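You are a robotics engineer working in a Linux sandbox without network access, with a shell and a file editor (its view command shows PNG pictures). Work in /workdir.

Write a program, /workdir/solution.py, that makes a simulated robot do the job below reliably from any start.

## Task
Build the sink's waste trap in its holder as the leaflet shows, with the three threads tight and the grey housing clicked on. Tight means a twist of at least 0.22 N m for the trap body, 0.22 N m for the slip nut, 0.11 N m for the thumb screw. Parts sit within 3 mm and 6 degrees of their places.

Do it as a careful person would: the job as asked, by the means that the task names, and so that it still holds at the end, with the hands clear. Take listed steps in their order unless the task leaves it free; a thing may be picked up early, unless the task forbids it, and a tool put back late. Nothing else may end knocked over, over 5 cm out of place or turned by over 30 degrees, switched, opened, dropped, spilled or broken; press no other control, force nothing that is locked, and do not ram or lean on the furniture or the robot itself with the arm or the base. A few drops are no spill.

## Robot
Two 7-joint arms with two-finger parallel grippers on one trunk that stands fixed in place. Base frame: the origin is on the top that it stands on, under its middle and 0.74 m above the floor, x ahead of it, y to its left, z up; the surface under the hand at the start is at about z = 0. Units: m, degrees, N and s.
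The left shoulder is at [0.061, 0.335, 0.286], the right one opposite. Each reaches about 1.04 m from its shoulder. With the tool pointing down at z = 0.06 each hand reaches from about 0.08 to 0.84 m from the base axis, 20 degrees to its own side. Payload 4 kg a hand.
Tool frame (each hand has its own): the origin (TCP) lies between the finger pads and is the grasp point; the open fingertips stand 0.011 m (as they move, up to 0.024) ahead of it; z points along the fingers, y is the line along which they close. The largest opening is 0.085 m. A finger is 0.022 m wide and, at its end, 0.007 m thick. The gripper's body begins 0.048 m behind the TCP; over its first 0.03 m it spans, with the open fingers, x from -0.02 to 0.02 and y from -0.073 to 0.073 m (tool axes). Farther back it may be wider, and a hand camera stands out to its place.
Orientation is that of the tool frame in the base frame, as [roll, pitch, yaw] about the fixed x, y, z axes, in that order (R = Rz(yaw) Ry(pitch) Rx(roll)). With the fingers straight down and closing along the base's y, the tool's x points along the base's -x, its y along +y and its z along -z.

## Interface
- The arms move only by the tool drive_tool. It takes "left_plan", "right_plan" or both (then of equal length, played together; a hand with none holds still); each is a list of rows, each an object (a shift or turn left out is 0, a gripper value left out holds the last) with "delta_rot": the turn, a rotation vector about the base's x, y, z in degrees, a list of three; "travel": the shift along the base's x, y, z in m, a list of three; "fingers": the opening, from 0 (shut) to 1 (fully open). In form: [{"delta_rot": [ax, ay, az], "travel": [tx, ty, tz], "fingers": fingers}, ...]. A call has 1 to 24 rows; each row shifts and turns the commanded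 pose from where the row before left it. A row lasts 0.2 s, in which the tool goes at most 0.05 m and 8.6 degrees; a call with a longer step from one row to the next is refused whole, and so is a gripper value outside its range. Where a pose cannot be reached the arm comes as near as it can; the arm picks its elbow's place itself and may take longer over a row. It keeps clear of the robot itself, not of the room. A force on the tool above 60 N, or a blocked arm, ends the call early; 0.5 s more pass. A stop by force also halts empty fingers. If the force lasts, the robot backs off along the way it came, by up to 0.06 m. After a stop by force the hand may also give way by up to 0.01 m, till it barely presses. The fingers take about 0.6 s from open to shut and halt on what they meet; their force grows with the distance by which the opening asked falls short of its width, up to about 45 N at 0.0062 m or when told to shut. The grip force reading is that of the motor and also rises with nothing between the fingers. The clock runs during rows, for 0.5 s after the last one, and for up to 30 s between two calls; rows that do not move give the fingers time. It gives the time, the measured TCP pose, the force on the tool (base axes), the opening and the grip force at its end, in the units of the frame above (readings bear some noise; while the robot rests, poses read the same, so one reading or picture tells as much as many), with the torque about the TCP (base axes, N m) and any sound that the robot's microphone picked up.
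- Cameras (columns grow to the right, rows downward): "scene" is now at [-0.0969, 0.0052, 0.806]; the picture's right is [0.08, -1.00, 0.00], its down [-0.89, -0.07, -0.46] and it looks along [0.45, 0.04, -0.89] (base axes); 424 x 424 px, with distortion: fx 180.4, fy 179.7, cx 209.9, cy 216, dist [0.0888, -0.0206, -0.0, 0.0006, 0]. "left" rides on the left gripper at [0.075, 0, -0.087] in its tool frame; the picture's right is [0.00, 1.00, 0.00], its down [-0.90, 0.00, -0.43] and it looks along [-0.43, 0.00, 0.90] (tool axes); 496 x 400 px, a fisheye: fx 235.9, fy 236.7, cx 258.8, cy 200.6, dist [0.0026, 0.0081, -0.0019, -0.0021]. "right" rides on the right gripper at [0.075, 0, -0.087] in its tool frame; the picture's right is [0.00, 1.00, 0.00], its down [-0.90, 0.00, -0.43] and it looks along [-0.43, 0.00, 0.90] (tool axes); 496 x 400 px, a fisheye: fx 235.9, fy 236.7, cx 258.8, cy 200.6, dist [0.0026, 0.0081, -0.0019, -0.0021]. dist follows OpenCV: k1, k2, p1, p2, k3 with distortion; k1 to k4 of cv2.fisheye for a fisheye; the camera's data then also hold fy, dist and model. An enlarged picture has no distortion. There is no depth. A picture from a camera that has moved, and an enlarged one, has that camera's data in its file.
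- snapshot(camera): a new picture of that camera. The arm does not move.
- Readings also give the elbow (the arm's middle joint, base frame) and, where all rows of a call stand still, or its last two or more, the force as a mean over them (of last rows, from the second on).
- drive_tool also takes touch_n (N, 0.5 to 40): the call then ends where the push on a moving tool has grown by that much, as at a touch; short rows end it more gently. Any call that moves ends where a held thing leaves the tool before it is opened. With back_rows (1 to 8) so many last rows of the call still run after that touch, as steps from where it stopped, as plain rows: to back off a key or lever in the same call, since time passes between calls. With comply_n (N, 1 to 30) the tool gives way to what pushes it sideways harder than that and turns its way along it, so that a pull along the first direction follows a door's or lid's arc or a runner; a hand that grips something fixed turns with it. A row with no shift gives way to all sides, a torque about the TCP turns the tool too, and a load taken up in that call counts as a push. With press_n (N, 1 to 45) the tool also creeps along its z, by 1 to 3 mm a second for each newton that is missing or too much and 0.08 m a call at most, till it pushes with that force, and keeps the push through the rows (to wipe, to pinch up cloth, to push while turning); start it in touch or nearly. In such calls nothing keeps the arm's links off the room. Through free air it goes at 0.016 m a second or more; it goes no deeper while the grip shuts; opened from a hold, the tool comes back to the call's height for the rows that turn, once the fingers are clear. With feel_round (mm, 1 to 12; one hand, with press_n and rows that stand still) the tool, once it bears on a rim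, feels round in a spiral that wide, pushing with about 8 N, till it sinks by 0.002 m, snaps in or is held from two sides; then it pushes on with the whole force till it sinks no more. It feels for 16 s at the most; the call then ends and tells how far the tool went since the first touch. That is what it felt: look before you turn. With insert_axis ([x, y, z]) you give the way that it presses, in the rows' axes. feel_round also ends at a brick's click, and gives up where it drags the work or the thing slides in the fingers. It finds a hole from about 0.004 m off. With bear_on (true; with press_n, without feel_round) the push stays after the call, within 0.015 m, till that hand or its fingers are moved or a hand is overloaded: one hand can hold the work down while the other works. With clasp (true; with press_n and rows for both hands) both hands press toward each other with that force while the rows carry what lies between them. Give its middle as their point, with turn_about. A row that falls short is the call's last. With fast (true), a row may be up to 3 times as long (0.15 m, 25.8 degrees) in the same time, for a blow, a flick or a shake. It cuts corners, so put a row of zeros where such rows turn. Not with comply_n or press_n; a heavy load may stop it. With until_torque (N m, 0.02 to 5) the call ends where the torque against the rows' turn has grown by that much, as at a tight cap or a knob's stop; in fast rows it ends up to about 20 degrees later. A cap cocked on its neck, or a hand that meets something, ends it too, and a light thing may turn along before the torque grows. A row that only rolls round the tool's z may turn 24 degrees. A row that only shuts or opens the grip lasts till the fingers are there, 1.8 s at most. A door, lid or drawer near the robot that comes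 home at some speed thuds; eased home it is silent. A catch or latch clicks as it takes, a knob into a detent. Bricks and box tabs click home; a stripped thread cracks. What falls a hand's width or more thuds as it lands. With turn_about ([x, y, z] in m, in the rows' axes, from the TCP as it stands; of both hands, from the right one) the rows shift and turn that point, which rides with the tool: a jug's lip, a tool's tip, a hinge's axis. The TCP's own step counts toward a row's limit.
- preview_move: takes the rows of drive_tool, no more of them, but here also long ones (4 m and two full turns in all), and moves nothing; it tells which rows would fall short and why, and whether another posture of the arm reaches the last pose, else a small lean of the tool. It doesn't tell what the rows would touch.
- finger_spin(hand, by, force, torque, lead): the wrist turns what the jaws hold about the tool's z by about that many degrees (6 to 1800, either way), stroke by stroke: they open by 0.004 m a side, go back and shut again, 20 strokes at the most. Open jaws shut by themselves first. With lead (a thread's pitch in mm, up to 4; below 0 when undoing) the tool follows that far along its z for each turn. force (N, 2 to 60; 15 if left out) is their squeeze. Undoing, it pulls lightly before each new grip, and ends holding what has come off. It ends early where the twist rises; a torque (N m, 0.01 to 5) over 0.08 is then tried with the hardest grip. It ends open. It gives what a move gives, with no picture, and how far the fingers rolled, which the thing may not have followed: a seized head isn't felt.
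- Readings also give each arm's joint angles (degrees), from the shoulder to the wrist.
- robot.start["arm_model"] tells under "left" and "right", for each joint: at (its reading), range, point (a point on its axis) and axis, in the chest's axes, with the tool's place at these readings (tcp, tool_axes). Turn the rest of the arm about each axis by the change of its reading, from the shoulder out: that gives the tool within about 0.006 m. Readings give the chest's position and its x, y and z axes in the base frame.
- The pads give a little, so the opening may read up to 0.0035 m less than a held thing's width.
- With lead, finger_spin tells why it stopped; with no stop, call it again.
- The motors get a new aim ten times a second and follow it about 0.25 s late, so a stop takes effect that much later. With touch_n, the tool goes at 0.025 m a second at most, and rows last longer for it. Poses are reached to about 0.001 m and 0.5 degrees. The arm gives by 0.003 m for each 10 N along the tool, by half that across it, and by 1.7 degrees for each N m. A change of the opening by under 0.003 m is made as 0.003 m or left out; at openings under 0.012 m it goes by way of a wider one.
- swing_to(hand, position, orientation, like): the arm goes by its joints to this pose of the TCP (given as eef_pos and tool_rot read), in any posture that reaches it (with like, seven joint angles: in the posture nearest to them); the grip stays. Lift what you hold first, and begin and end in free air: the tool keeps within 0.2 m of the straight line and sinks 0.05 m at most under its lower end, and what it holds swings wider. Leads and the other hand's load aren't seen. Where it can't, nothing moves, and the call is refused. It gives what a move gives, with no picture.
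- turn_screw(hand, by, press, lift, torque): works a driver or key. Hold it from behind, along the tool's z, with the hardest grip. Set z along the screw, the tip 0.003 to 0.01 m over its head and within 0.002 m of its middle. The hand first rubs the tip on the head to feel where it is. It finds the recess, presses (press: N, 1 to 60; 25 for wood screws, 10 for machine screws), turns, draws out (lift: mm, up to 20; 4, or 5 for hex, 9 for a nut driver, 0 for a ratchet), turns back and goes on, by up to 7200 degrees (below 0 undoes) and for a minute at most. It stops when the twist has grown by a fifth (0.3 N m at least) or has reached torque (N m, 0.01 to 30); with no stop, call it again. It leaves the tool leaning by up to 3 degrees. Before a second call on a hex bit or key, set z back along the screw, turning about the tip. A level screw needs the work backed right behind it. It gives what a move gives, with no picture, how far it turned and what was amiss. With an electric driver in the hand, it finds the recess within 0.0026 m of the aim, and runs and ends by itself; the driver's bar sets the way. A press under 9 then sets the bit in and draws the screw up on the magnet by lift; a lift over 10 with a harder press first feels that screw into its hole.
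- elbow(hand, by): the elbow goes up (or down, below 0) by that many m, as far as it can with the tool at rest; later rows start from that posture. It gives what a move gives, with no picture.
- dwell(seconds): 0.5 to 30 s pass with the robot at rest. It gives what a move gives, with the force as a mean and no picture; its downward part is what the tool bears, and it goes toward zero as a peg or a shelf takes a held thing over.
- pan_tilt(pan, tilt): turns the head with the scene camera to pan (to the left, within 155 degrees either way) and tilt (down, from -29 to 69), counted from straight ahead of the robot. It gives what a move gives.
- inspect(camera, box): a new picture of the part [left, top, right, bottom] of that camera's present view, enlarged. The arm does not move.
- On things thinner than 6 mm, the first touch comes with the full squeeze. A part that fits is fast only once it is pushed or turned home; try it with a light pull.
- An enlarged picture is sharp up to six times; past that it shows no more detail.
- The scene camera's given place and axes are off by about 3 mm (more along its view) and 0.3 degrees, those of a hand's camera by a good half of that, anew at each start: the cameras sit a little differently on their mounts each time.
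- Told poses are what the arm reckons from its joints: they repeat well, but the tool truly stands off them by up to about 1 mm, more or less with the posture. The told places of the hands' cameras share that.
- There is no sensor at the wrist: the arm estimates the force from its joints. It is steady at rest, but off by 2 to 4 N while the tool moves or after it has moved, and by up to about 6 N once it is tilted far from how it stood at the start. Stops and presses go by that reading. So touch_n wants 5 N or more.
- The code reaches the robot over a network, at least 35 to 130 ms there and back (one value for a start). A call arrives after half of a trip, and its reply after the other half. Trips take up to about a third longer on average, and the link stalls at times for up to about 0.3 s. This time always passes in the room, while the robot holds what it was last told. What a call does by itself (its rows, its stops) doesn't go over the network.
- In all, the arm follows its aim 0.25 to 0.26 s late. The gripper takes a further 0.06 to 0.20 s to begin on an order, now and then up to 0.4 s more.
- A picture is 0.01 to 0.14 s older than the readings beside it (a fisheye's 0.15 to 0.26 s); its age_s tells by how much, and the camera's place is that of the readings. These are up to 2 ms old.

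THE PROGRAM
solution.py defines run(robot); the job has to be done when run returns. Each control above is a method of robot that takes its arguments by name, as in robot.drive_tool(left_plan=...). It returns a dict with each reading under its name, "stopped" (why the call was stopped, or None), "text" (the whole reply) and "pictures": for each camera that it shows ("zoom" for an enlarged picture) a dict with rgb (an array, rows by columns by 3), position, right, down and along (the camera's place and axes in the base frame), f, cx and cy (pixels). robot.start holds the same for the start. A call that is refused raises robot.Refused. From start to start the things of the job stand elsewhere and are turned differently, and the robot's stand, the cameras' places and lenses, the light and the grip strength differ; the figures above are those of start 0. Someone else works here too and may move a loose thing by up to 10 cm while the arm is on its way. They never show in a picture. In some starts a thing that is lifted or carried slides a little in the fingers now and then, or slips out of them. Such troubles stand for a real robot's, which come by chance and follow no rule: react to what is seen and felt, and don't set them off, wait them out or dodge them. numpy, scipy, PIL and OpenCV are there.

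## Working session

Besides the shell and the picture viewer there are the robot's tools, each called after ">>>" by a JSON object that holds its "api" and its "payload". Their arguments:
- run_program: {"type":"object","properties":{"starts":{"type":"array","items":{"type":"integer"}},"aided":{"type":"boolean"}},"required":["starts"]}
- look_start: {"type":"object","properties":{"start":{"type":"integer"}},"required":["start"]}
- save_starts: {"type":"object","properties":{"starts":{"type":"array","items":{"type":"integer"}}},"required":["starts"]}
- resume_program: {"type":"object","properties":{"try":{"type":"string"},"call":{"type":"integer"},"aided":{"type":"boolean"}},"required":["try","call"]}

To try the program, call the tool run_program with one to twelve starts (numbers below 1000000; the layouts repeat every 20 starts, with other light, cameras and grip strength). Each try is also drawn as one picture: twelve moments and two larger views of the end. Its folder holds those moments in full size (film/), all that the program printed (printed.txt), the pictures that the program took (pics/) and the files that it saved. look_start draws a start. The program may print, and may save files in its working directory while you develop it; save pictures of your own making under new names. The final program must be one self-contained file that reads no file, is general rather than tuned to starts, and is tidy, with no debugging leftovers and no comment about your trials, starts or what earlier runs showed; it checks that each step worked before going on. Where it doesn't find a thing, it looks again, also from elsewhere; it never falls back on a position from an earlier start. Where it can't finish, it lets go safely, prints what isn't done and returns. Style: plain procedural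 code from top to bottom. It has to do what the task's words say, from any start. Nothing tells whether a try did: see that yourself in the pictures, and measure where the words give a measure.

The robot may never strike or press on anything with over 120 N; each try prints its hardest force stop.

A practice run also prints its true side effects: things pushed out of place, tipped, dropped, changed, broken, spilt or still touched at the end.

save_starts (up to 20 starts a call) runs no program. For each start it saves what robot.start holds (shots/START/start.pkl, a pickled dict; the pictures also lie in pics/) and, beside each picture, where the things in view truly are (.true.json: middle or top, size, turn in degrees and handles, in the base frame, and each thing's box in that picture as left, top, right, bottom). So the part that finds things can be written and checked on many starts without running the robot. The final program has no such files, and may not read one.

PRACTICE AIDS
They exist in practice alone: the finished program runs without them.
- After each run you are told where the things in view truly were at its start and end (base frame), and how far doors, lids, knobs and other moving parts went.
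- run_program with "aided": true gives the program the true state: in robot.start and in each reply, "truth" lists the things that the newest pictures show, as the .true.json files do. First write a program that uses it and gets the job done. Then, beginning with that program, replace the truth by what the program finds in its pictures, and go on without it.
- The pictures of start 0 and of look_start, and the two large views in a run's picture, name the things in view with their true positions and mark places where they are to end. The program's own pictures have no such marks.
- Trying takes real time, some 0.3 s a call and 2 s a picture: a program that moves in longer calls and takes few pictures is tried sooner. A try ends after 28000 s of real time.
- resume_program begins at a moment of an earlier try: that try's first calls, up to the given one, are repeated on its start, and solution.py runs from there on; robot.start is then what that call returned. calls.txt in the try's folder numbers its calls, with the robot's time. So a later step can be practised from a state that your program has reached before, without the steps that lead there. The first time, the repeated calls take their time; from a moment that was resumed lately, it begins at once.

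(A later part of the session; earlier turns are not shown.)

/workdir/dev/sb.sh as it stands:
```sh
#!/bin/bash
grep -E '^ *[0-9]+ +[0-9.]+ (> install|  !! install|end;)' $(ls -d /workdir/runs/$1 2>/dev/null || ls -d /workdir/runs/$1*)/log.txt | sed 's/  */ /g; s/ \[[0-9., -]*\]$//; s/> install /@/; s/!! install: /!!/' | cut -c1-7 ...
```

>>> {"api": "run_program", "payload": {"starts": [500,503,507,510,511,512,513,514,515,516], "aided": true}}

```text
start 500: the program ran to its end; ended at 1780 s after 689 calls; force stops 0; side effects: none; picture: runs/086_start500/film.png
truly, at the start (base frame, m): trap cup middle [0.138, -0.062, 0.031], turned -163.0 degrees; cup seal middle [0.265, 0.089, 0.011], turned -92.0 degrees; dip tube middle [0.24, -0.087, 0.03], turned 105.0 degrees; inlet pipe middle [0.341, 0.14, 0.048], turned -9.0 degrees; pipe washer middle [0.35, 0.086, 0.012], turned -92.0 degrees; waste gasket middle [0.435, 0.083, 0.011], turned -92.0 degrees; waste strainer middle [0.439, -0.132, 0.006], turned 93.0 degrees; trap body middle [0.347, -0.256, 0.025], turned -86.0 degrees; slip nut middle [0.173, 0.11, 0.012], turned 148.0 degrees; waste housing middle [0.451, 0.243, 0.023], turned -177.0 degrees; thumb screw middle [0.226, 0.011, 0.01], turned -39.0 degrees; trap leaflet middle [0.614, 0.012, 0.133], turned -88.0 degrees; soap grate middle [0.378, -0.355, 0.007], turned -86.0 degrees; seal rest middle [0.35, 0.086, 0.005], turned -92.0 degrees; black pump head middle [0.265, -0.36, 0.009], turned -90.0 degrees; short flask middle [0.438, -0.435, 0.04], turned -90.0 degrees
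truly, at the end (base frame, m): trap cup middle [0.348, -0.05, 0.043], turned -151.0 degrees; inlet pipe middle [0.348, -0.05, 0.145], turned -10.0 degrees; waste gasket middle [0.347, -0.051, 0.219], turned -91.0 degrees; waste strainer middle [0.348, -0.05, 0.218], turned 92.0 degrees; trap body middle [0.348, -0.067, 0.102], turned -89.0 degrees; slip nut middle [0.348, -0.05, 0.141], turned 123.0 degrees; waste housing middle [0.348, -0.05, 0.198], turned -177.0 degrees; thumb screw middle [0.348, -0.05, 0.22], turned 69.0 degrees; bamboo tray middle [0.308, 0.75, 0.018], turned -90.0 degrees; stone stand middle [0.323, -0.632, 0.011], turned -90.0 degrees; black collar middle [0.258, -0.435, 0.013], turned -90.0 degrees; tall flask middle [0.438, -0.835, 0.055], turned -90.0 degrees; bristle head middle [0.443, -0.735, 0.023], turned -90.0 degrees; long pump tube middle [0.408, -0.964, 0.07], turned -90.0 degrees; neck seal middle [0.343, -0.445, 0.005], turned -90.0 degrees; soap block middle [0.443, -0.535, 0.014], turned -6.0 degrees
Setback: the body could not be lifted.
Setback: the fingers did not get hold of the body.
Setback: the arm was stopped: stopped (right hand): the held thing left the tool; the commanded pose is now the measured one.
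The trap is built, tight and clicked on.

start 503: the program ran to its end; ended at 1548 s after 589 calls; force stops 0; side effects: none; picture: runs/086_start503/film.png
truly, at the start (base frame, m): trap cup middle [0.237, -0.078, 0.031], turned 62.0 degrees; cup seal middle [0.225, 0.107, 0.011], turned -90.0 degrees; dip tube middle [0.222, -0.235, 0.03], turned -8.0 degrees; inlet pipe middle [0.119, 0.221, 0.048], turned -156.0 degrees; pipe washer middle [0.31, 0.107, 0.012], turned -90.0 degrees; waste gasket middle [0.395, 0.108, 0.011], turned -90.0 degrees; waste strainer middle [0.195, 0.321, 0.006], turned -61.0 degrees; trap body middle [0.349, -0.217, 0.025], turned -106.0 degrees; slip nut middle [0.597, 0.273, 0.012], turned -34.0 degrees; waste housing middle [0.404, 0.262, 0.023], turned -142.0 degrees; thumb screw middle [0.386, 0.023, 0.01], turned -122.0 degrees; trap leaflet middle [0.595, 0.004, 0.133], turned -90.0 degrees; screw block middle [0.288, 0.265, 0.011], turned -90.0 degrees; seal rest middle [0.31, 0.107, 0.005], turned -90.0 degrees; soap grate middle [0.378, -0.355, 0.007], turned -86.0 degrees; black pump head middle [0.265, -0.36, 0.009], turned -90.0 degrees
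truly, at the end (base frame, m): trap cup middle [0.348, -0.05, 0.043], turned 29.0 degrees; cup seal middle [0.349, -0.05, 0.059], turned -97.0 degrees; inlet pipe middle [0.348, -0.05, 0.145], turned -159.0 degrees; waste gasket middle [0.348, -0.05, 0.219], turned 63.0 degrees; waste strainer middle [0.348, -0.05, 0.218], turned -61.0 degrees; trap body middle [0.348, -0.067, 0.102], turned -92.0 degrees; slip nut middle [0.348, -0.05, 0.141], turned -50.0 degrees; waste housing middle [0.348, -0.05, 0.198], turned -141.0 degrees; thumb screw middle [0.348, -0.05, 0.22], turned -149.0 degrees; bamboo tray middle [0.308, 0.75, 0.018], turned -90.0 degrees; stone stand middle [0.323, -0.632, 0.011], turned -90.0 degrees; black collar middle [0.258, -0.435, 0.013], turned -90.0 degrees; tall flask middle [0.438, -0.835, 0.055], turned -90.0 degrees; bristle head middle [0.443, -0.735, 0.023], turned -90.0 degrees; long pump tube middle [0.408, -0.964, 0.07], turned -90.0 degrees; neck seal middle [0.343, -0.445, 0.005], turned -90.0 degrees
Setback: the arm was stopped: stopped (left hand): the held thing left the tool; the commanded pose is now the measured one.
The trap is built, tight and clicked on.

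start 507: the program ran to its end; ended at 1906 s after 730 calls; force stops 0; side effects: none; picture: runs/086_start507/film.png
truly, at the start (base frame, m): trap cup middle [0.244, 0.009, 0.031], turned 47.0 degrees; cup seal middle [0.29, 0.271, 0.011], turned -101.0 degrees; dip tube middle [0.475, 0.157, 0.03], turned 108.0 degrees; inlet pipe middle [0.229, 0.097, 0.048], turned 114.0 degrees; pipe washer middle [0.373, 0.254, 0.012], turned -101.0 degrees; waste gasket middle [0.457, 0.237, 0.011], turned -101.0 degrees; waste strainer middle [0.158, 0.426, 0.006], turned 103.0 degrees; trap body middle [0.415, -0.035, 0.025], turned 66.0 degrees; slip nut middle [0.383, 0.392, 0.012], turned -174.0 degrees; waste housing middle [0.178, 0.294, 0.023], turned 179.0 degrees; thumb screw middle [0.2, 0.152, 0.01], turned 7.0 degrees; trap leaflet middle [0.622, 0.21, 0.133], turned -90.0 degrees; seal rest middle [0.373, 0.254, 0.005], turned -101.0 degrees; screw block middle [0.288, 0.465, 0.011], turned -90.0 degrees; soap grate middle [0.378, -0.155, 0.007], turned -86.0 degrees; short flask middle [0.438, -0.235, 0.04], turned -90.0 degrees
truly, at the end (base frame, m): trap cup middle [0.348, 0.15, 0.043], turned 28.0 degrees; inlet pipe middle [0.349, 0.151, 0.145], turned 115.0 degrees; waste gasket middle [0.348, 0.151, 0.219], turned 160.0 degrees; waste strainer middle [0.348, 0.151, 0.218], turned 102.0 degrees; trap body middle [0.348, 0.133, 0.102], turned -92.0 degrees; slip nut middle [0.348, 0.15, 0.141], turned -179.0 degrees; waste housing middle [0.349, 0.151, 0.198], turned 180.0 degrees; thumb screw middle [0.349, 0.151, 0.22], turned -179.0 degrees; long pump tube middle [0.408, -0.764, 0.07], turned -90.0 degrees; short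 pump tube middle [0.408, -0.816, 0.085], turned -90.0 degrees; pump block middle [0.408, -0.79, 0.047], turned -90.0 degrees; tall flask middle [0.438, -0.635, 0.055], turned -90.0 degrees; screw block middle [0.288, 0.465, 0.011], turned -90.0 degrees; bamboo tray middle [0.308, 0.95, 0.018], turned -90.0 degrees; stone stand middle [0.323, -0.432, 0.011], turned -90.0 degrees; bristle head middle [0.443, -0.535, 0.023], turned -90.0 degrees
Setback: the body could not be lifted.
Setback: the fingers did not get hold of the nut.
Setback: the gasket could not be lifted.
Setback: the arm was stopped: stopped (left hand): the held thing left the tool; the commanded pose is now the measured one.
Setback: the arm was stopped: stopped (left hand): the held thing left the tool; the commanded pose is now the measured one.
The trap is built, tight and clicked on.

start 510: the program ran to its end; ended at 1489 s after 540 calls; force stops 0; side effects: none; picture: runs/086_start510/film.png
truly, at the start (base frame, m): trap cup middle [0.187, -0.285, 0.031], turned -53.0 degrees; cup seal middle [0.163, 0.065, 0.011], turned -88.0 degrees; dip tube middle [0.448, -0.054, 0.03], turned -62.0 degrees; inlet pipe middle [0.241, 0.152, 0.048], turned -127.0 degrees; pipe washer middle [0.248, 0.068, 0.012], turned -88.0 degrees; waste gasket middle [0.333, 0.072, 0.011], turned -88.0 degrees; waste strainer middle [0.193, -0.155, 0.006], turned -20.0 degrees; trap body middle [0.361, -0.203, 0.025], turned 89.0 degrees; slip nut middle [0.415, 0.303, 0.012], turned -33.0 degrees; waste housing middle [0.19, -0.06, 0.023], turned 169.0 degrees; thumb screw middle [0.43, 0.214, 0.01], turned -146.0 degrees; screw block middle [0.288, 0.265, 0.011], turned -90.0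 degrees; trap leaflet middle [0.604, 0.001, 0.133], turned -89.0 degrees; soap grate middle [0.378, -0.355, 0.007], turned -86.0 degrees; short flask middle [0.438, -0.435, 0.04], turned -90.0 degrees; seal rest middle [0.248, 0.068, 0.005], turned -88.0 degrees
truly, at the end (base frame, m): trap cup middle [0.349, -0.05, 0.043], turned -30.0 degrees; cup seal middle [0.348, -0.051, 0.059], turned -85.0 degrees; dip tube middle [0.349, -0.05, 0.067], turned -59.0 degrees; inlet pipe middle [0.349, -0.05, 0.145], turned -127.0 degrees; pipe washer middle [0.348, -0.05, 0.146], turned -78.0 degrees; waste gasket middle [0.348, -0.05, 0.219], turned -90.0 degrees; waste strainer middle [0.348, -0.05, 0.218], turned -20.0 degrees; trap body middle [0.349, -0.067, 0.102], turned -90.0 degrees; slip nut middle [0.349, -0.05, 0.141], turned -54.0 degrees; waste housing middle [0.349, -0.05, 0.198], turned 170.0 degrees; thumb screw middle [0.349, -0.05, 0.22], turned -29.0 degrees; bamboo tray middle [0.308, 0.75, 0.018], turned -90.0 degrees; stone stand middle [0.323, -0.632, 0.011], turned -90.0 degrees; black collar middle [0.258, -0.435, 0.013], turned -90.0 degrees; tall flask middle [0.438, -0.835, 0.055], turned -90.0 degrees; bristle head middle [0.443, -0.735, 0.023], turned -90.0 degrees
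The trap is built, tight and clicked on.

start 511: the program ran to its end; ended at 1533 s after 591 calls; force stops 0; side effects: none; picture: runs/086_start511/film.png
truly, at the start (base frame, m): trap cup middle [0.347, -0.194, 0.031], turned -60.0 degrees; cup seal middle [0.268, 0.083, 0.011], turned -75.0 degrees; dip tube middle [0.118, 0.0, 0.03], turned 35.0 degrees; inlet pipe middle [0.254, 0.009, 0.048], turned 143.0 degrees; pipe washer middle [0.35, 0.105, 0.012], turned -75.0 degrees; waste gasket middle [0.432, 0.127, 0.011], turned -75.0 degrees; waste strainer middle [0.166, 0.191, 0.006], turned 87.0 degrees; trap body middle [0.448, -0.052, 0.025], turned -156.0 degrees; slip nut middle [0.329, 0.196, 0.012], turned -78.0 degrees; waste housing middle [0.473, 0.352, 0.023], turned 33.0 degrees; thumb screw middle [0.212, 0.267, 0.01], turned -73.0 degrees; screw block middle [0.288, 0.265, 0.011], turned -90.0 degrees; trap leaflet middle [0.624, 0.019, 0.133], turned -90.0 degrees; seal rest middle [0.35, 0.105, 0.005], turned -75.0 degrees; soap grate middle [0.378, -0.355, 0.007], turned -86.0 degrees
truly, at the end (base frame, m): trap cup middle [0.348, -0.05, 0.043], turned -91.0 degrees; cup seal middle [0.348, -0.05, 0.059], turned -79.0 degrees; dip tube middle [0.349, -0.05, 0.067], turned 34.0 degrees; inlet pipe middle [0.348, -0.05, 0.145], turned 145.0 degrees; pipe washer middle [0.348, -0.049, 0.146], turned -66.0 degrees; waste gasket middle [0.349, -0.05, 0.219], turned -71.0 degrees; waste strainer middle [0.349, -0.05, 0.218], turned 86.0 degrees; trap body middle [0.347, -0.066, 0.102], turned -93.0 degrees; slip nut middle [0.348, -0.05, 0.141], turned -80.0 degrees; waste housing middle [0.348, -0.05,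 0.198], turned 32.0 degrees; thumb screw middle [0.348, -0.05, 0.22], turned -152.0 degrees; bamboo tray middle [0.308, 0.75, 0.018], turned -90.0 degrees; stone stand middle [0.323, -0.632, 0.011], turned -90.0 degrees; black collar middle [0.258, -0.435, 0.013], turned -90.0 degrees; tall flask middle [0.438, -0.835, 0.055], turned -90.0 degrees; bristle head middle [0.443, -0.735, 0.023], turned -90.0 degrees
Setback: the cup is not where it was seen.
The trap is built, tight and clicked on.

start 512: the program ran to its end; ended at 1810 s after 714 calls; force stops 0; side effects: none; picture: runs/086_start512/film.png
truly, at the start (base frame, m): trap cup middle [0.098, -0.016, 0.031], turned 40.0 degrees; cup seal middle [0.281, 0.237, 0.011], turned -96.0 degrees; dip tube middle [0.236, 0.031, 0.03], turned -9.0 degrees; inlet pipe middle [0.45, 0.303, 0.048], turned 161.0 degrees; pipe washer middle [0.366, 0.228, 0.012], turned -96.0 degrees; waste gasket middle [0.45, 0.218, 0.011], turned -96.0 degrees; waste strainer middle [0.41, 0.508, 0.006], turned 164.0 degrees; trap body middle [0.352, -0.074, 0.025], turned 27.0 degrees; slip nut middle [0.194, 0.15, 0.012], turned -84.0 degrees; waste housing middle [0.274, 0.112, 0.023], turned 21.0 degrees; thumb screw middle [0.33, 0.307, 0.01], turned 93.0 degrees; trap leaflet middle [0.608, 0.163, 0.133], turned -89.0 degrees; seal rest middle [0.366, 0.228, 0.005], turned -96.0 degrees; screw block middle [0.288, 0.415, 0.011], turned -90.0 degrees; soap grate middle [0.378, -0.205, 0.007], turned -86.0 degrees; black pump head middle [0.265, -0.21, 0.009], turned -90.0 degrees
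truly, at the end (base frame, m): trap cup middle [0.348, 0.1, 0.043], turned 90.0 degrees; cup seal middle [0.348, 0.101, 0.059], turned -92.0 degrees; inlet pipe middle [0.348, 0.1, 0.145], turned 160.0 degrees; waste gasket middle [0.348, 0.1, 0.219], turned -96.0 degrees; waste strainer middle [0.348, 0.1, 0.218], turned 164.0 degrees; trap body middle [0.349, 0.084, 0.102], turned -88.0 degrees; slip nut middle [0.348, 0.1, 0.141], turned -99.0 degrees; waste housing middle [0.348, 0.1, 0.198], turned 21.0 degrees; thumb screw middle [0.348, 0.1, 0.22], turned -179.0 degrees; long pump tube middle [0.408, -0.814, 0.07], turned -90.0 degrees; short pump tube middle [0.408, -0.866, 0.085], turned -90.0 degrees; tall flask middle [0.438, -0.685, 0.055], turned -90.0 degrees; bamboo tray middle [0.308, 0.9, 0.018], turned -90.0 degrees; pump block middle [0.408, -0.84, 0.047], turned -90.0 degrees; stone stand middle [0.323, -0.482, 0.011], turned -90.0 degrees; bristle head middle [0.443, -0.585, 0.023], turned -90.0 degrees
Setback: the cup is not where it was seen.
Setback: the arm was stopped: stopped (right hand): the held thing left the tool; the commanded pose is now the measured one.
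Setback: the screw is not where it was seen.
Setback: the screw does not go in.
The trap is built, tight and clicked on.

start 513: the program ran to its end; ended at 1529 s after 518 calls; force stops 0; side effects: none; picture: runs/086_start513/film.png
truly, at the start (base frame, m): trap cup middle [0.255, -0.2, 0.031], turned -12.0 degrees; cup seal middle [0.273, 0.098, 0.011], turned -83.0 degrees; dip tube middle [0.343, -0.261, 0.03], turned 4.0 degrees; inlet pipe middle [0.466, 0.257, 0.048], turned 33.0 degrees; pipe washer middle [0.358, 0.108, 0.012], turned -83.0 degrees; waste gasket middle [0.442, 0.118, 0.011], turned -83.0 degrees; waste strainer middle [0.185, 0.021, 0.006], turned 0.0 degrees; trap body middle [0.482, -0.011, 0.025], turned -84.0 degrees; slip nut middle [0.177, 0.323, 0.012], turned 40.0 degrees; waste housing middle [0.383, 0.271, 0.023], turned -66.0 degrees; thumb screw middle [0.275, 0.009, 0.01], turned -38.0 degrees; trap leaflet middle [0.622, 0.01, 0.133], turned -90.0 degrees; seal rest middle [0.358, 0.108, 0.005], turned -83.0 degrees; screw block middle [0.288, 0.265, 0.011], turned -90.0 degrees; short flask middle [0.438, -0.435, 0.04], turned -90.0 degrees; soap grate middle [0.378, -0.355, 0.007], turned -86.0 degrees
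truly, at the end (base frame, m): trap cup middle [0.348, -0.05, 0.043], turned 28.0 degrees; cup seal middle [0.347, -0.049, 0.059], turned -84.0 degrees; dip tube middle [0.348, -0.05, 0.067], turned 3.0 degrees; inlet pipe middle [0.348, -0.05, 0.145], turned 31.0 degrees; pipe washer middle [0.348, -0.05, 0.146], turned -91.0 degrees; waste gasket middle [0.348, -0.05, 0.219], turned -92.0 degrees; waste strainer middle [0.348, -0.05, 0.218], turned -6.0 degrees; trap body middle [0.347, -0.067, 0.102], turned -93.0 degrees; slip nut middle [0.348, -0.05, 0.141], turned 38.0 degrees; waste housing middle [0.348, -0.05, 0.198], turned -68.0 degrees; thumb screw middle [0.348, -0.05, 0.22], turned 144.0 degrees; bamboo tray middle [0.308, 0.75, 0.018], turned -90.0 degrees; stone stand middle [0.323, -0.632, 0.011], turned -90.0 degrees; black collar middle [0.258, -0.435, 0.013], turned -90.0 degrees; tall flask middle [0.438, -0.835, 0.055], turned -90.0 degrees; bristle head middle [0.443, -0.735, 0.023], turned -90.0 degrees
The trap is built, tight and clicked on.

start 514: the program ran to its end; ended at 1798 s after 671 calls; force stops 0; side effects: none; picture: runs/086_start514/film.png
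truly, at the start (base frame, m): trap cup middle [0.297, -0.119, 0.031], turned -131.0 degrees; cup seal middle [0.265, 0.048, 0.011], turned -84.0 degrees; dip tube middle [0.191, -0.272, 0.03], turned 127.0 degrees; inlet pipe middle [0.43, -0.022, 0.048], turned -20.0 degrees; pipe washer middle [0.349, 0.057, 0.012], turned -84.0 degrees; waste gasket middle [0.434, 0.065, 0.011], turned -84.0 degrees; waste strainer middle [0.144, 0.141, 0.006], turned 94.0 degrees; trap body middle [0.421, -0.177, 0.025], turned 80.0 degrees; slip nut middle [0.384, 0.27, 0.012], turned -42.0 degrees; waste housing middle [0.499, 0.245, 0.023], turned -17.0 degrees; thumb screw middle [0.203, 0.289, 0.01], turned -17.0 degrees; trap leaflet middle [0.608, -0.027, 0.133], turned -91.0 degrees; screw block middle [0.288, 0.265, 0.011], turned -90.0 degrees; seal rest middle [0.349, 0.057, 0.005], turned -84.0 degrees; soap grate middle [0.378, -0.355, 0.007], turned -86.0 degrees; black pump head middle [0.265, -0.36, 0.009], turned -90.0 degrees
truly, at the end (base frame, m): trap cup middle [0.348, -0.05, 0.043], turned -90.0 degrees; cup seal middle [0.348, -0.05, 0.059], turned -85.0 degrees; inlet pipe middle [0.347, -0.05, 0.145], turned -14.0 degrees; pipe washer middle [0.347, -0.05, 0.146], turned -79.0 degrees; waste gasket middle [0.348, -0.051, 0.219], turned -80.0 degrees; waste strainer middle [0.347, -0.051, 0.218], turned 97.0 degrees; trap body middle [0.348, -0.067, 0.102], turned -87.0 degrees; slip nut middle [0.348, -0.05, 0.141], turned -54.0 degrees; waste housing middle [0.347, -0.05, 0.198], turned -12.0 degrees; thumb screw middle [0.347, -0.05, 0.22], turned -149.0 degrees; bamboo tray middle [0.308, 0.75, 0.018], turned -90.0 degrees; stone stand middle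 [0.323, -0.632, 0.011], turned -90.0 degrees; black collar middle [0.258, -0.435, 0.013], turned -90.0 degrees; tall flask middle [0.438, -0.835, 0.055], turned -90.0 degrees; bristle head middle [0.443, -0.735, 0.023], turned -90.0 degrees; long pump tube middle [0.408, -0.964, 0.07], turned -90.0 degrees
Setback: the fingers did not get hold of the tube.
The trap is built, tight and clicked on.

start 515: the program ran to its end; ended at 1524 s after 570 calls; force stops 0; side effects: none; picture: runs/086_start515/film.png
truly, at the start (base frame, m): trap cup middle [0.176, 0.105, 0.031], turned -19.0 degrees; cup seal middle [0.301, 0.094, 0.011], turned -76.0 degrees; dip tube middle [0.418, -0.135, 0.03], turned -159.0 degrees; inlet pipe middle [0.471, 0.225, 0.048], turned -109.0 degrees; pipe washer middle [0.384, 0.114, 0.012], turned -76.0 degrees; waste gasket middle [0.466, 0.134, 0.011], turned -76.0 degrees; waste strainer middle [0.243, -0.01, 0.006], turned -3.0 degrees; trap body middle [0.26, -0.204, 0.025], turned 31.0 degrees; slip nut middle [0.09, 0.091, 0.012], turned -84.0 degrees; waste housing middle [0.456, 0.375, 0.023], turned 78.0 degrees; thumb screw middle [0.442, 0.037, 0.01], turned -132.0 degrees; trap leaflet middle [0.623, 0.008, 0.133], turned -91.0 degrees; seal rest middle [0.384, 0.114, 0.005], turned -76.0 degrees; screw block middle [0.288, 0.265, 0.011], turned -90.0 degrees; soap grate middle [0.378, -0.355, 0.007], turned -86.0 degrees; black pump head middle [0.264, -0.36, 0.009], turned -90.0 degrees
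truly, at the end (base frame, m): trap cup middle [0.349, -0.05, 0.043], turned -30.0 degrees; cup seal middle [0.349, -0.05, 0.059], turned -68.0 degrees; dip tube middle [0.349, -0.05, 0.067], turned -153.0 degrees; inlet pipe middle [0.349, -0.051, 0.145], turned -108.0 degrees; pipe washer middle [0.348, -0.05, 0.146], turned -82.0 degrees; waste gasket middle [0.349, -0.051, 0.219], turned -75.0 degrees; waste strainer middle [0.35, -0.051, 0.218], turned -3.0 degrees; trap body middle [0.349, -0.067, 0.102], turned -89.0 degrees; slip nut middle [0.349, -0.05, 0.141], turned -102.0 degrees; waste housing middle [0.349, -0.051, 0.198], turned 79.0 degrees; thumb screw middle [0.349, -0.051, 0.22], turned 149.0 degrees; bamboo tray middle [0.308, 0.75, 0.018], turned -90.0 degrees; stone stand middle [0.323, -0.632, 0.011], turned -90.0 degrees; black collar middle [0.258, -0.435, 0.013], turned -90.0 degrees; tall flask middle [0.438, -0.835, 0.055], turned -90.0 degrees; bristle head middle [0.443, -0.735, 0.023], turned -90.0 degrees
The trap is built, tight and clicked on.

start 516: the program ran to its end; ended at 1592 s after 614 calls; force stops 0; side effects: none; picture: runs/086_start516/film.png
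truly, at the start (base frame, m): trap cup middle [0.161, -0.209, 0.031], turned 56.0 degrees; cup seal middle [0.243, -0.027, 0.011], turned -86.0 degrees; dip tube middle [0.263, -0.312, 0.03], turned -175.0 degrees; inlet pipe middle [0.358, 0.107, 0.048], turned -133.0 degrees; pipe washer middle [0.328, -0.022, 0.012], turned -86.0 degrees; waste gasket middle [0.413, -0.016, 0.011], turned -86.0 degrees; waste strainer middle [0.411, 0.256, 0.006], turned -52.0 degrees; trap body middle [0.41, -0.349, 0.025], turned -105.0 degrees; slip nut middle [0.239, -0.121, 0.012], turned 5.0 degrees; waste housing middle [0.129, 0.156, 0.023], turned 8.0 degrees; thumb screw middle [0.307, 0.041, 0.01], turned 107.0 degrees; trap leaflet middle [0.625, -0.011, 0.133], turned -90.0 degrees; soap grate middle [0.378, -0.455, 0.007], turned -86.0 degrees; short flask middle [0.438, -0.535, 0.04], turned -90.0 degrees; seal rest middle [0.328, -0.022, 0.005], turned -86.0 degrees; black pump head middle [0.265, -0.46, 0.009], turned -90.0 degrees
truly, at the end (base frame, m): trap cup middle [0.348, -0.15, 0.043], turned 88.0 degrees; cup seal middle [0.348, -0.15, 0.059], turned -90.0 degrees; dip tube middle [0.348, -0.15, 0.067], turned -179.0 degrees; inlet pipe middle [0.348, -0.151, 0.145], turned -139.0 degrees; pipe washer middle [0.348, -0.15, 0.146], turned -91.0 degrees; waste gasket middle [0.349, -0.15, 0.219], turned -89.0 degrees; waste strainer middle [0.349, -0.151, 0.218], turned -57.0 degrees; trap body middle [0.348, -0.167, 0.102], turned -91.0 degrees; slip nut middle [0.348, -0.15, 0.141], turned -19.0 degrees; waste housing middle [0.348, -0.151, 0.198], turned 2.0 degrees; thumb screw middle [0.348, -0.151, 0.22], turned 165.0 degrees; bamboo tray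 middle [0.308, 0.65, 0.018], turned -90.0 degrees; stone stand middle [0.323, -0.732, 0.011], turned -90.0 degrees; black collar middle [0.258, -0.535, 0.013], turned -90.0 degrees; neck seal middle [0.343, -0.545, 0.005], turned -90.0 degrees; black pump head middle [0.265, -0.46, 0.009], turned -90.0 degrees
The trap is built, tight and clicked on.
```

```bash
cd /workdir/dev; for s in 500 503 507 511 512 514; do echo -n "$s: "; ./sb.sh 086_start$s; done; grep -n 'screw' ../runs/086_start512/log.txt | grep -v ' \. ' | sed 's/  */ /g' | cut -c1-200 | tail -50
```

```text
500: 55@cup;86@seal;118@tube;148@body;198 !!the body could not be lifted;201@body;244 !!the fingers did not get hold of the body;247@body;306@pipe;338@washer;368@nut;425@housing;466@gasket;496@strainer;526@screw;540 !!the arm was stopped: stopped (right hand): the held thin;543@screw;688 end; real 1339 cpu 217;
503: 55@cup;87@seal;116@tube;150@body;221@pipe;251@washer;297@nut;344@housing;384@gasket;400 !!the arm was stopped: stopped (left hand): the held thing;403@gasket;448@strainer;477@screw;589 end; real 1178 cpu 145;
507: 57@cup;84@seal;117@tube;144@body;163 !!the body could not be lifted;166@body;249@pipe;278@washer;324@nut;331 !!the fingers did not get hold of the nut;334@nut;398@housing;438@gasket;455 !!the gasket could not be lifted;458@gasket;485 !!the arm was stopped: stopped (left hand): the held thing;488@gasket;527 !!the arm was stopped: stopped (left hand): the held thing;528@gasket;586@strainer;618@screw;728 end; real 1409 cpu 213;
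511: 54@cup;82 !!the cup is not where it was seen;84@cup;123@seal;158@tube;187@body;236@pipe;264@washer;295@nut;344@housing;383@gasket;416@strainer;444@screw;590 end; real 1202 cpu 144;
512: 63@cup;70 !!the cup is not where it was seen;72@cup;121@seal;156@tube;186@body;201 !!the arm was stopped: stopped (right hand): the held thing;204@body;288@pipe;315@washer;358@nut;413@housing;453@gasket;487@strainer;517@screw;527 !!the screw is not where it was seen;529@screw;648 !!the screw does not go in;650@screw;713 end; real 1344 cpu 188;
514: 59@cup;94@seal;125@tube;135 !!the fingers did not get hold of the tube;138@tube;180@body;304@pipe;332@washer;384@nut;429@housing;468@gasket;503@strainer;528@screw;669 end; real 1419 cpu 203;
826: 529 1234.4 > install screw
827: 529 1234.4 > look_where_left screw
828: 529 1234.4 > search screw
839: 538 1255.0 found screw [301.0 281.1 10.1] tilt 90.0 yaw 26
841: 538 1255.0 > study screw 
848: 544 1276.6 fit2 screw q=0.59 [328.4 327.7 10.3] tilt 91.9 yaw 90 | TRUE [330.0 307.0 10.0] tilt 90 yaw 93.0 z [0.0 20.0] err [-0.9 0.3 -0.4]
849: 544 1276.6 > regrip screw
850: 544 1276.6 > pick_up screw right lean 92 w 41.0 room 22.8
858: 551 1306.4 > look_at right screw
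860: 552 1306.4 fit1 screw q=0.54 [328.6 327.3 10.3] tilt 91.9 yaw 90 | TRUE [330.0 307.0 10.0] tilt 90 yaw 93.0 z [0.0 20.0] err [-0.7 -0.2 -0.4]
875: 564 1337.0 held screw q=0.69 [159.4 112.3 49.7] tilt 89.2 yaw 67 moved [-0.2 0.1 -0.1] | TRUE [169.0 130.0 50.0] tilt 88 yaw -118.0 z [39.0 61.0] err [0.3 0.2 -0.0]
885: 572 1351.4 > study screw 
897: 583 1376.7 fit2 screw q=0.60 [157.8 113.5 10.5] tilt 91.6 yaw -120 | TRUE [169.0 131.0 10.0] tilt 90 yaw 150.0 z [-2.0 22.0] err [-0.9 0.3 -0.1]
898: 583 1376.7 fit2 screw q=0.59 [157.9 113.5 10.3] tilt 91.2 yaw -51 | TRUE [169.0 131.0 10.0] tilt 90 yaw 150.0 z [-2.0 22.0] err [-0.9 0.3 -0.2]
899: 583 1376.7 fit2 screw q=0.59 [157.8 113.5 10.4] tilt 91.5 yaw 156 | TRUE [169.0 131.0 10.0] tilt 90 yaw 150.0 z [-2.0 22.0] err [-0.9 0.3 -0.1]
900: 583 1376.7 fit2 screw q=0.59 [157.8 113.5 10.4] tilt 91.4 yaw 169 | TRUE [169.0 131.0 10.0] tilt 90 yaw 150.0 z [-2.0 22.0] err [-0.9 0.3 -0.1]
901: 583 1376.7 > regrip screw
902: 583 1376.7 > pick_up screw right lean 67 w 20.2 room 20.6
911: 591 1405.1 > look_at right screw
913: 592 1405.1 fit1 screw q=0.55 [158.4 112.9 10.5] tilt 91.6 yaw -120 | TRUE [169.0 131.0 10.0] tilt 90 yaw 150.0 z [-2.0 22.0] err [-0.3 -0.3 -0.1]
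931: 607 1432.8 held screw q=0.77 [287.0 414.5 56.2] tilt 2.3 yaw 60 moved [-0.2 1.0 0.1] | TRUE [286.0 414.0 77.0] tilt 2 yaw -133.0 z [56.0 98.0] err [0.6 -0.2 -0.3]
946: 617 1448.1 > look_at right screw
948: 618 1448.1 fit1 screw q=0.69 [288.2 415.1 6.0] tilt 0.0 yaw 60 | TRUE [288.0 415.0 27.0] tilt 0 yaw -133.0 z [6.0 47.0] err [0.2 0.1 -0.5]
950: 618 1448.1 > pick_up screw left lean 15 w 20.2 room 10.6
958: 625 1466.4 > look_at left screw
960: 626 1466.4 fit1 screw q=0.73 [287.2 415.0 6.0] tilt 0.0 yaw 60 | TRUE [288.0 415.0 27.0] tilt 0 yaw -133.0 z [6.0 47.0] err [-0.8 -0.0 -0.5]
968: 632 1476.5 > set_in screw left lean 15 w 20.2 room 10.6
969: 632 1476.5 > line_up screw left lean 15 w 20.2 room 10.6
970: 632 1476.5 > plan_set_in screw left lean 15 w 20.2 room 10.6
976: 636 1481.7 held screw q=0.81 [347.0 100.0 249.3] tilt 0.3 yaw 60 moved [-0.6 0.1 -0.4] | TRUE [349.0 100.0 270.0] tilt 0 yaw -133.0 z [250.0 291.0] err [-1.9 -0.1 -0.2]
981: 640 1486.4 held screw q=0.82 [347.6 100.0 228.7] tilt 0.3 yaw 60 moved [-0.1 0.1 0.1] | TRUE [349.0 100.0 250.0] tilt 1 yaw -133.0 z [229.0 270.0] err [-1.5 -0.0 -0.8]
987: 645 1494.7 > lower screw left lean 15 w 20.2 room 10.6 
991: 647 1513.5 > lower screw left lean 15 w 20.2 room 10.6 
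994: 648 1514.7 !! set_in: the screw does not go in 
995: 648 1514.7 !! install: the screw does not go in 
999: 650 1517.6 > install screw
1000: 650 1517.6 > set_in screw left lean 15 w 20.2 room 10.6
1001: 650 1517.6 > line_up screw left lean 15 w 20.2 room 10.6
1002: 650 1517.6 > plan_set_in screw left lean 15 w 20.2 room 10.6
1007: 653 1519.7 held screw q=0.82 [348.4 100.4 250.2] tilt 0.3 yaw 60 moved [0.6 -0.1 0.2] | TRUE [350.0 101.0 271.0] tilt 0 yaw -133.0 z [250.0 291.0] err [-1.5 -0.6 -0.3]
1012: 657 1524.5 held screw q=0.82 [347.0 100.3 227.8] tilt 0.1 yaw 60 moved [-0.3 0.1 -0.2] | TRUE [348.0 100.0 249.0] tilt 0 yaw -133.0 z [228.0 269.0] err [-1.0 0.3 -0.7]
1018: 662 1532.7 > lower screw left lean 15 w 20.2 room 10.6 
1024: 665 1538.3 > look_in_trap left screw
1026: 666 1538.3 fit1 screw q=0.85 [347.1 99.8 204.9] tilt 0.0 yaw 0 | TRUE [348.0 100.0 226.0] tilt 0 yaw -133.0 z [205.0 246.0] err [-0.9 -0.2 -0.6]
1028: 666 1538.3 > tighten screw
1042: 678 1557.5 > grip_in_trap screw 
1047: 682 1566.7 > look_in_trap right screw
1049: 683 1566.7 fit1 screw q=0.74 [347.3 99.4 204.7] tilt 0.0 yaw 0 | TRUE [348.0 100.0 226.0] tilt 0 yaw -134.0 z [205.0 246.0] err [-0.7 -0.6 -0.8]
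1075: 707 1795.9 > look_in_trap right screw
1077: 708 1795.9 fit1 screw q=0.77 [347.6 99.5 198.9] tilt 0.0 yaw 0 | TRUE [348.0 100.0 220.0] tilt 0 yaw -179.0 z [199.0 240.0] err [-0.4 -0.5 -0.6]
```

```bash
cd /workdir/dev; cat build.sh; cat until.txt inject.txt; ./build.sh; cd ..; wc -l solution.py; awk 'length>120' solution.py | wc -l; grep -n "open(\|pickle\|truth\|np.load\|imwrite" solution.py; cp solution.py dev/bak/clean_087.py; ls dev/bak
```

```text
#!/bin/bash
# build.sh [extra files...]
cd /workdir/dev; cat p[0-9].py "$@" > ../solution.py; cat p[0-9].py dbg.py > core.py; python3 -m py_compile ../solution.py
none
1
2595 solution.py
0
c15
clean_076.py
clean_083.py
clean_087.py
log.py
p1.py
p2.py
p3.py
p4.py
p5.py
p6.py
p6_c13.py
p7.py
p7_c13.py
```

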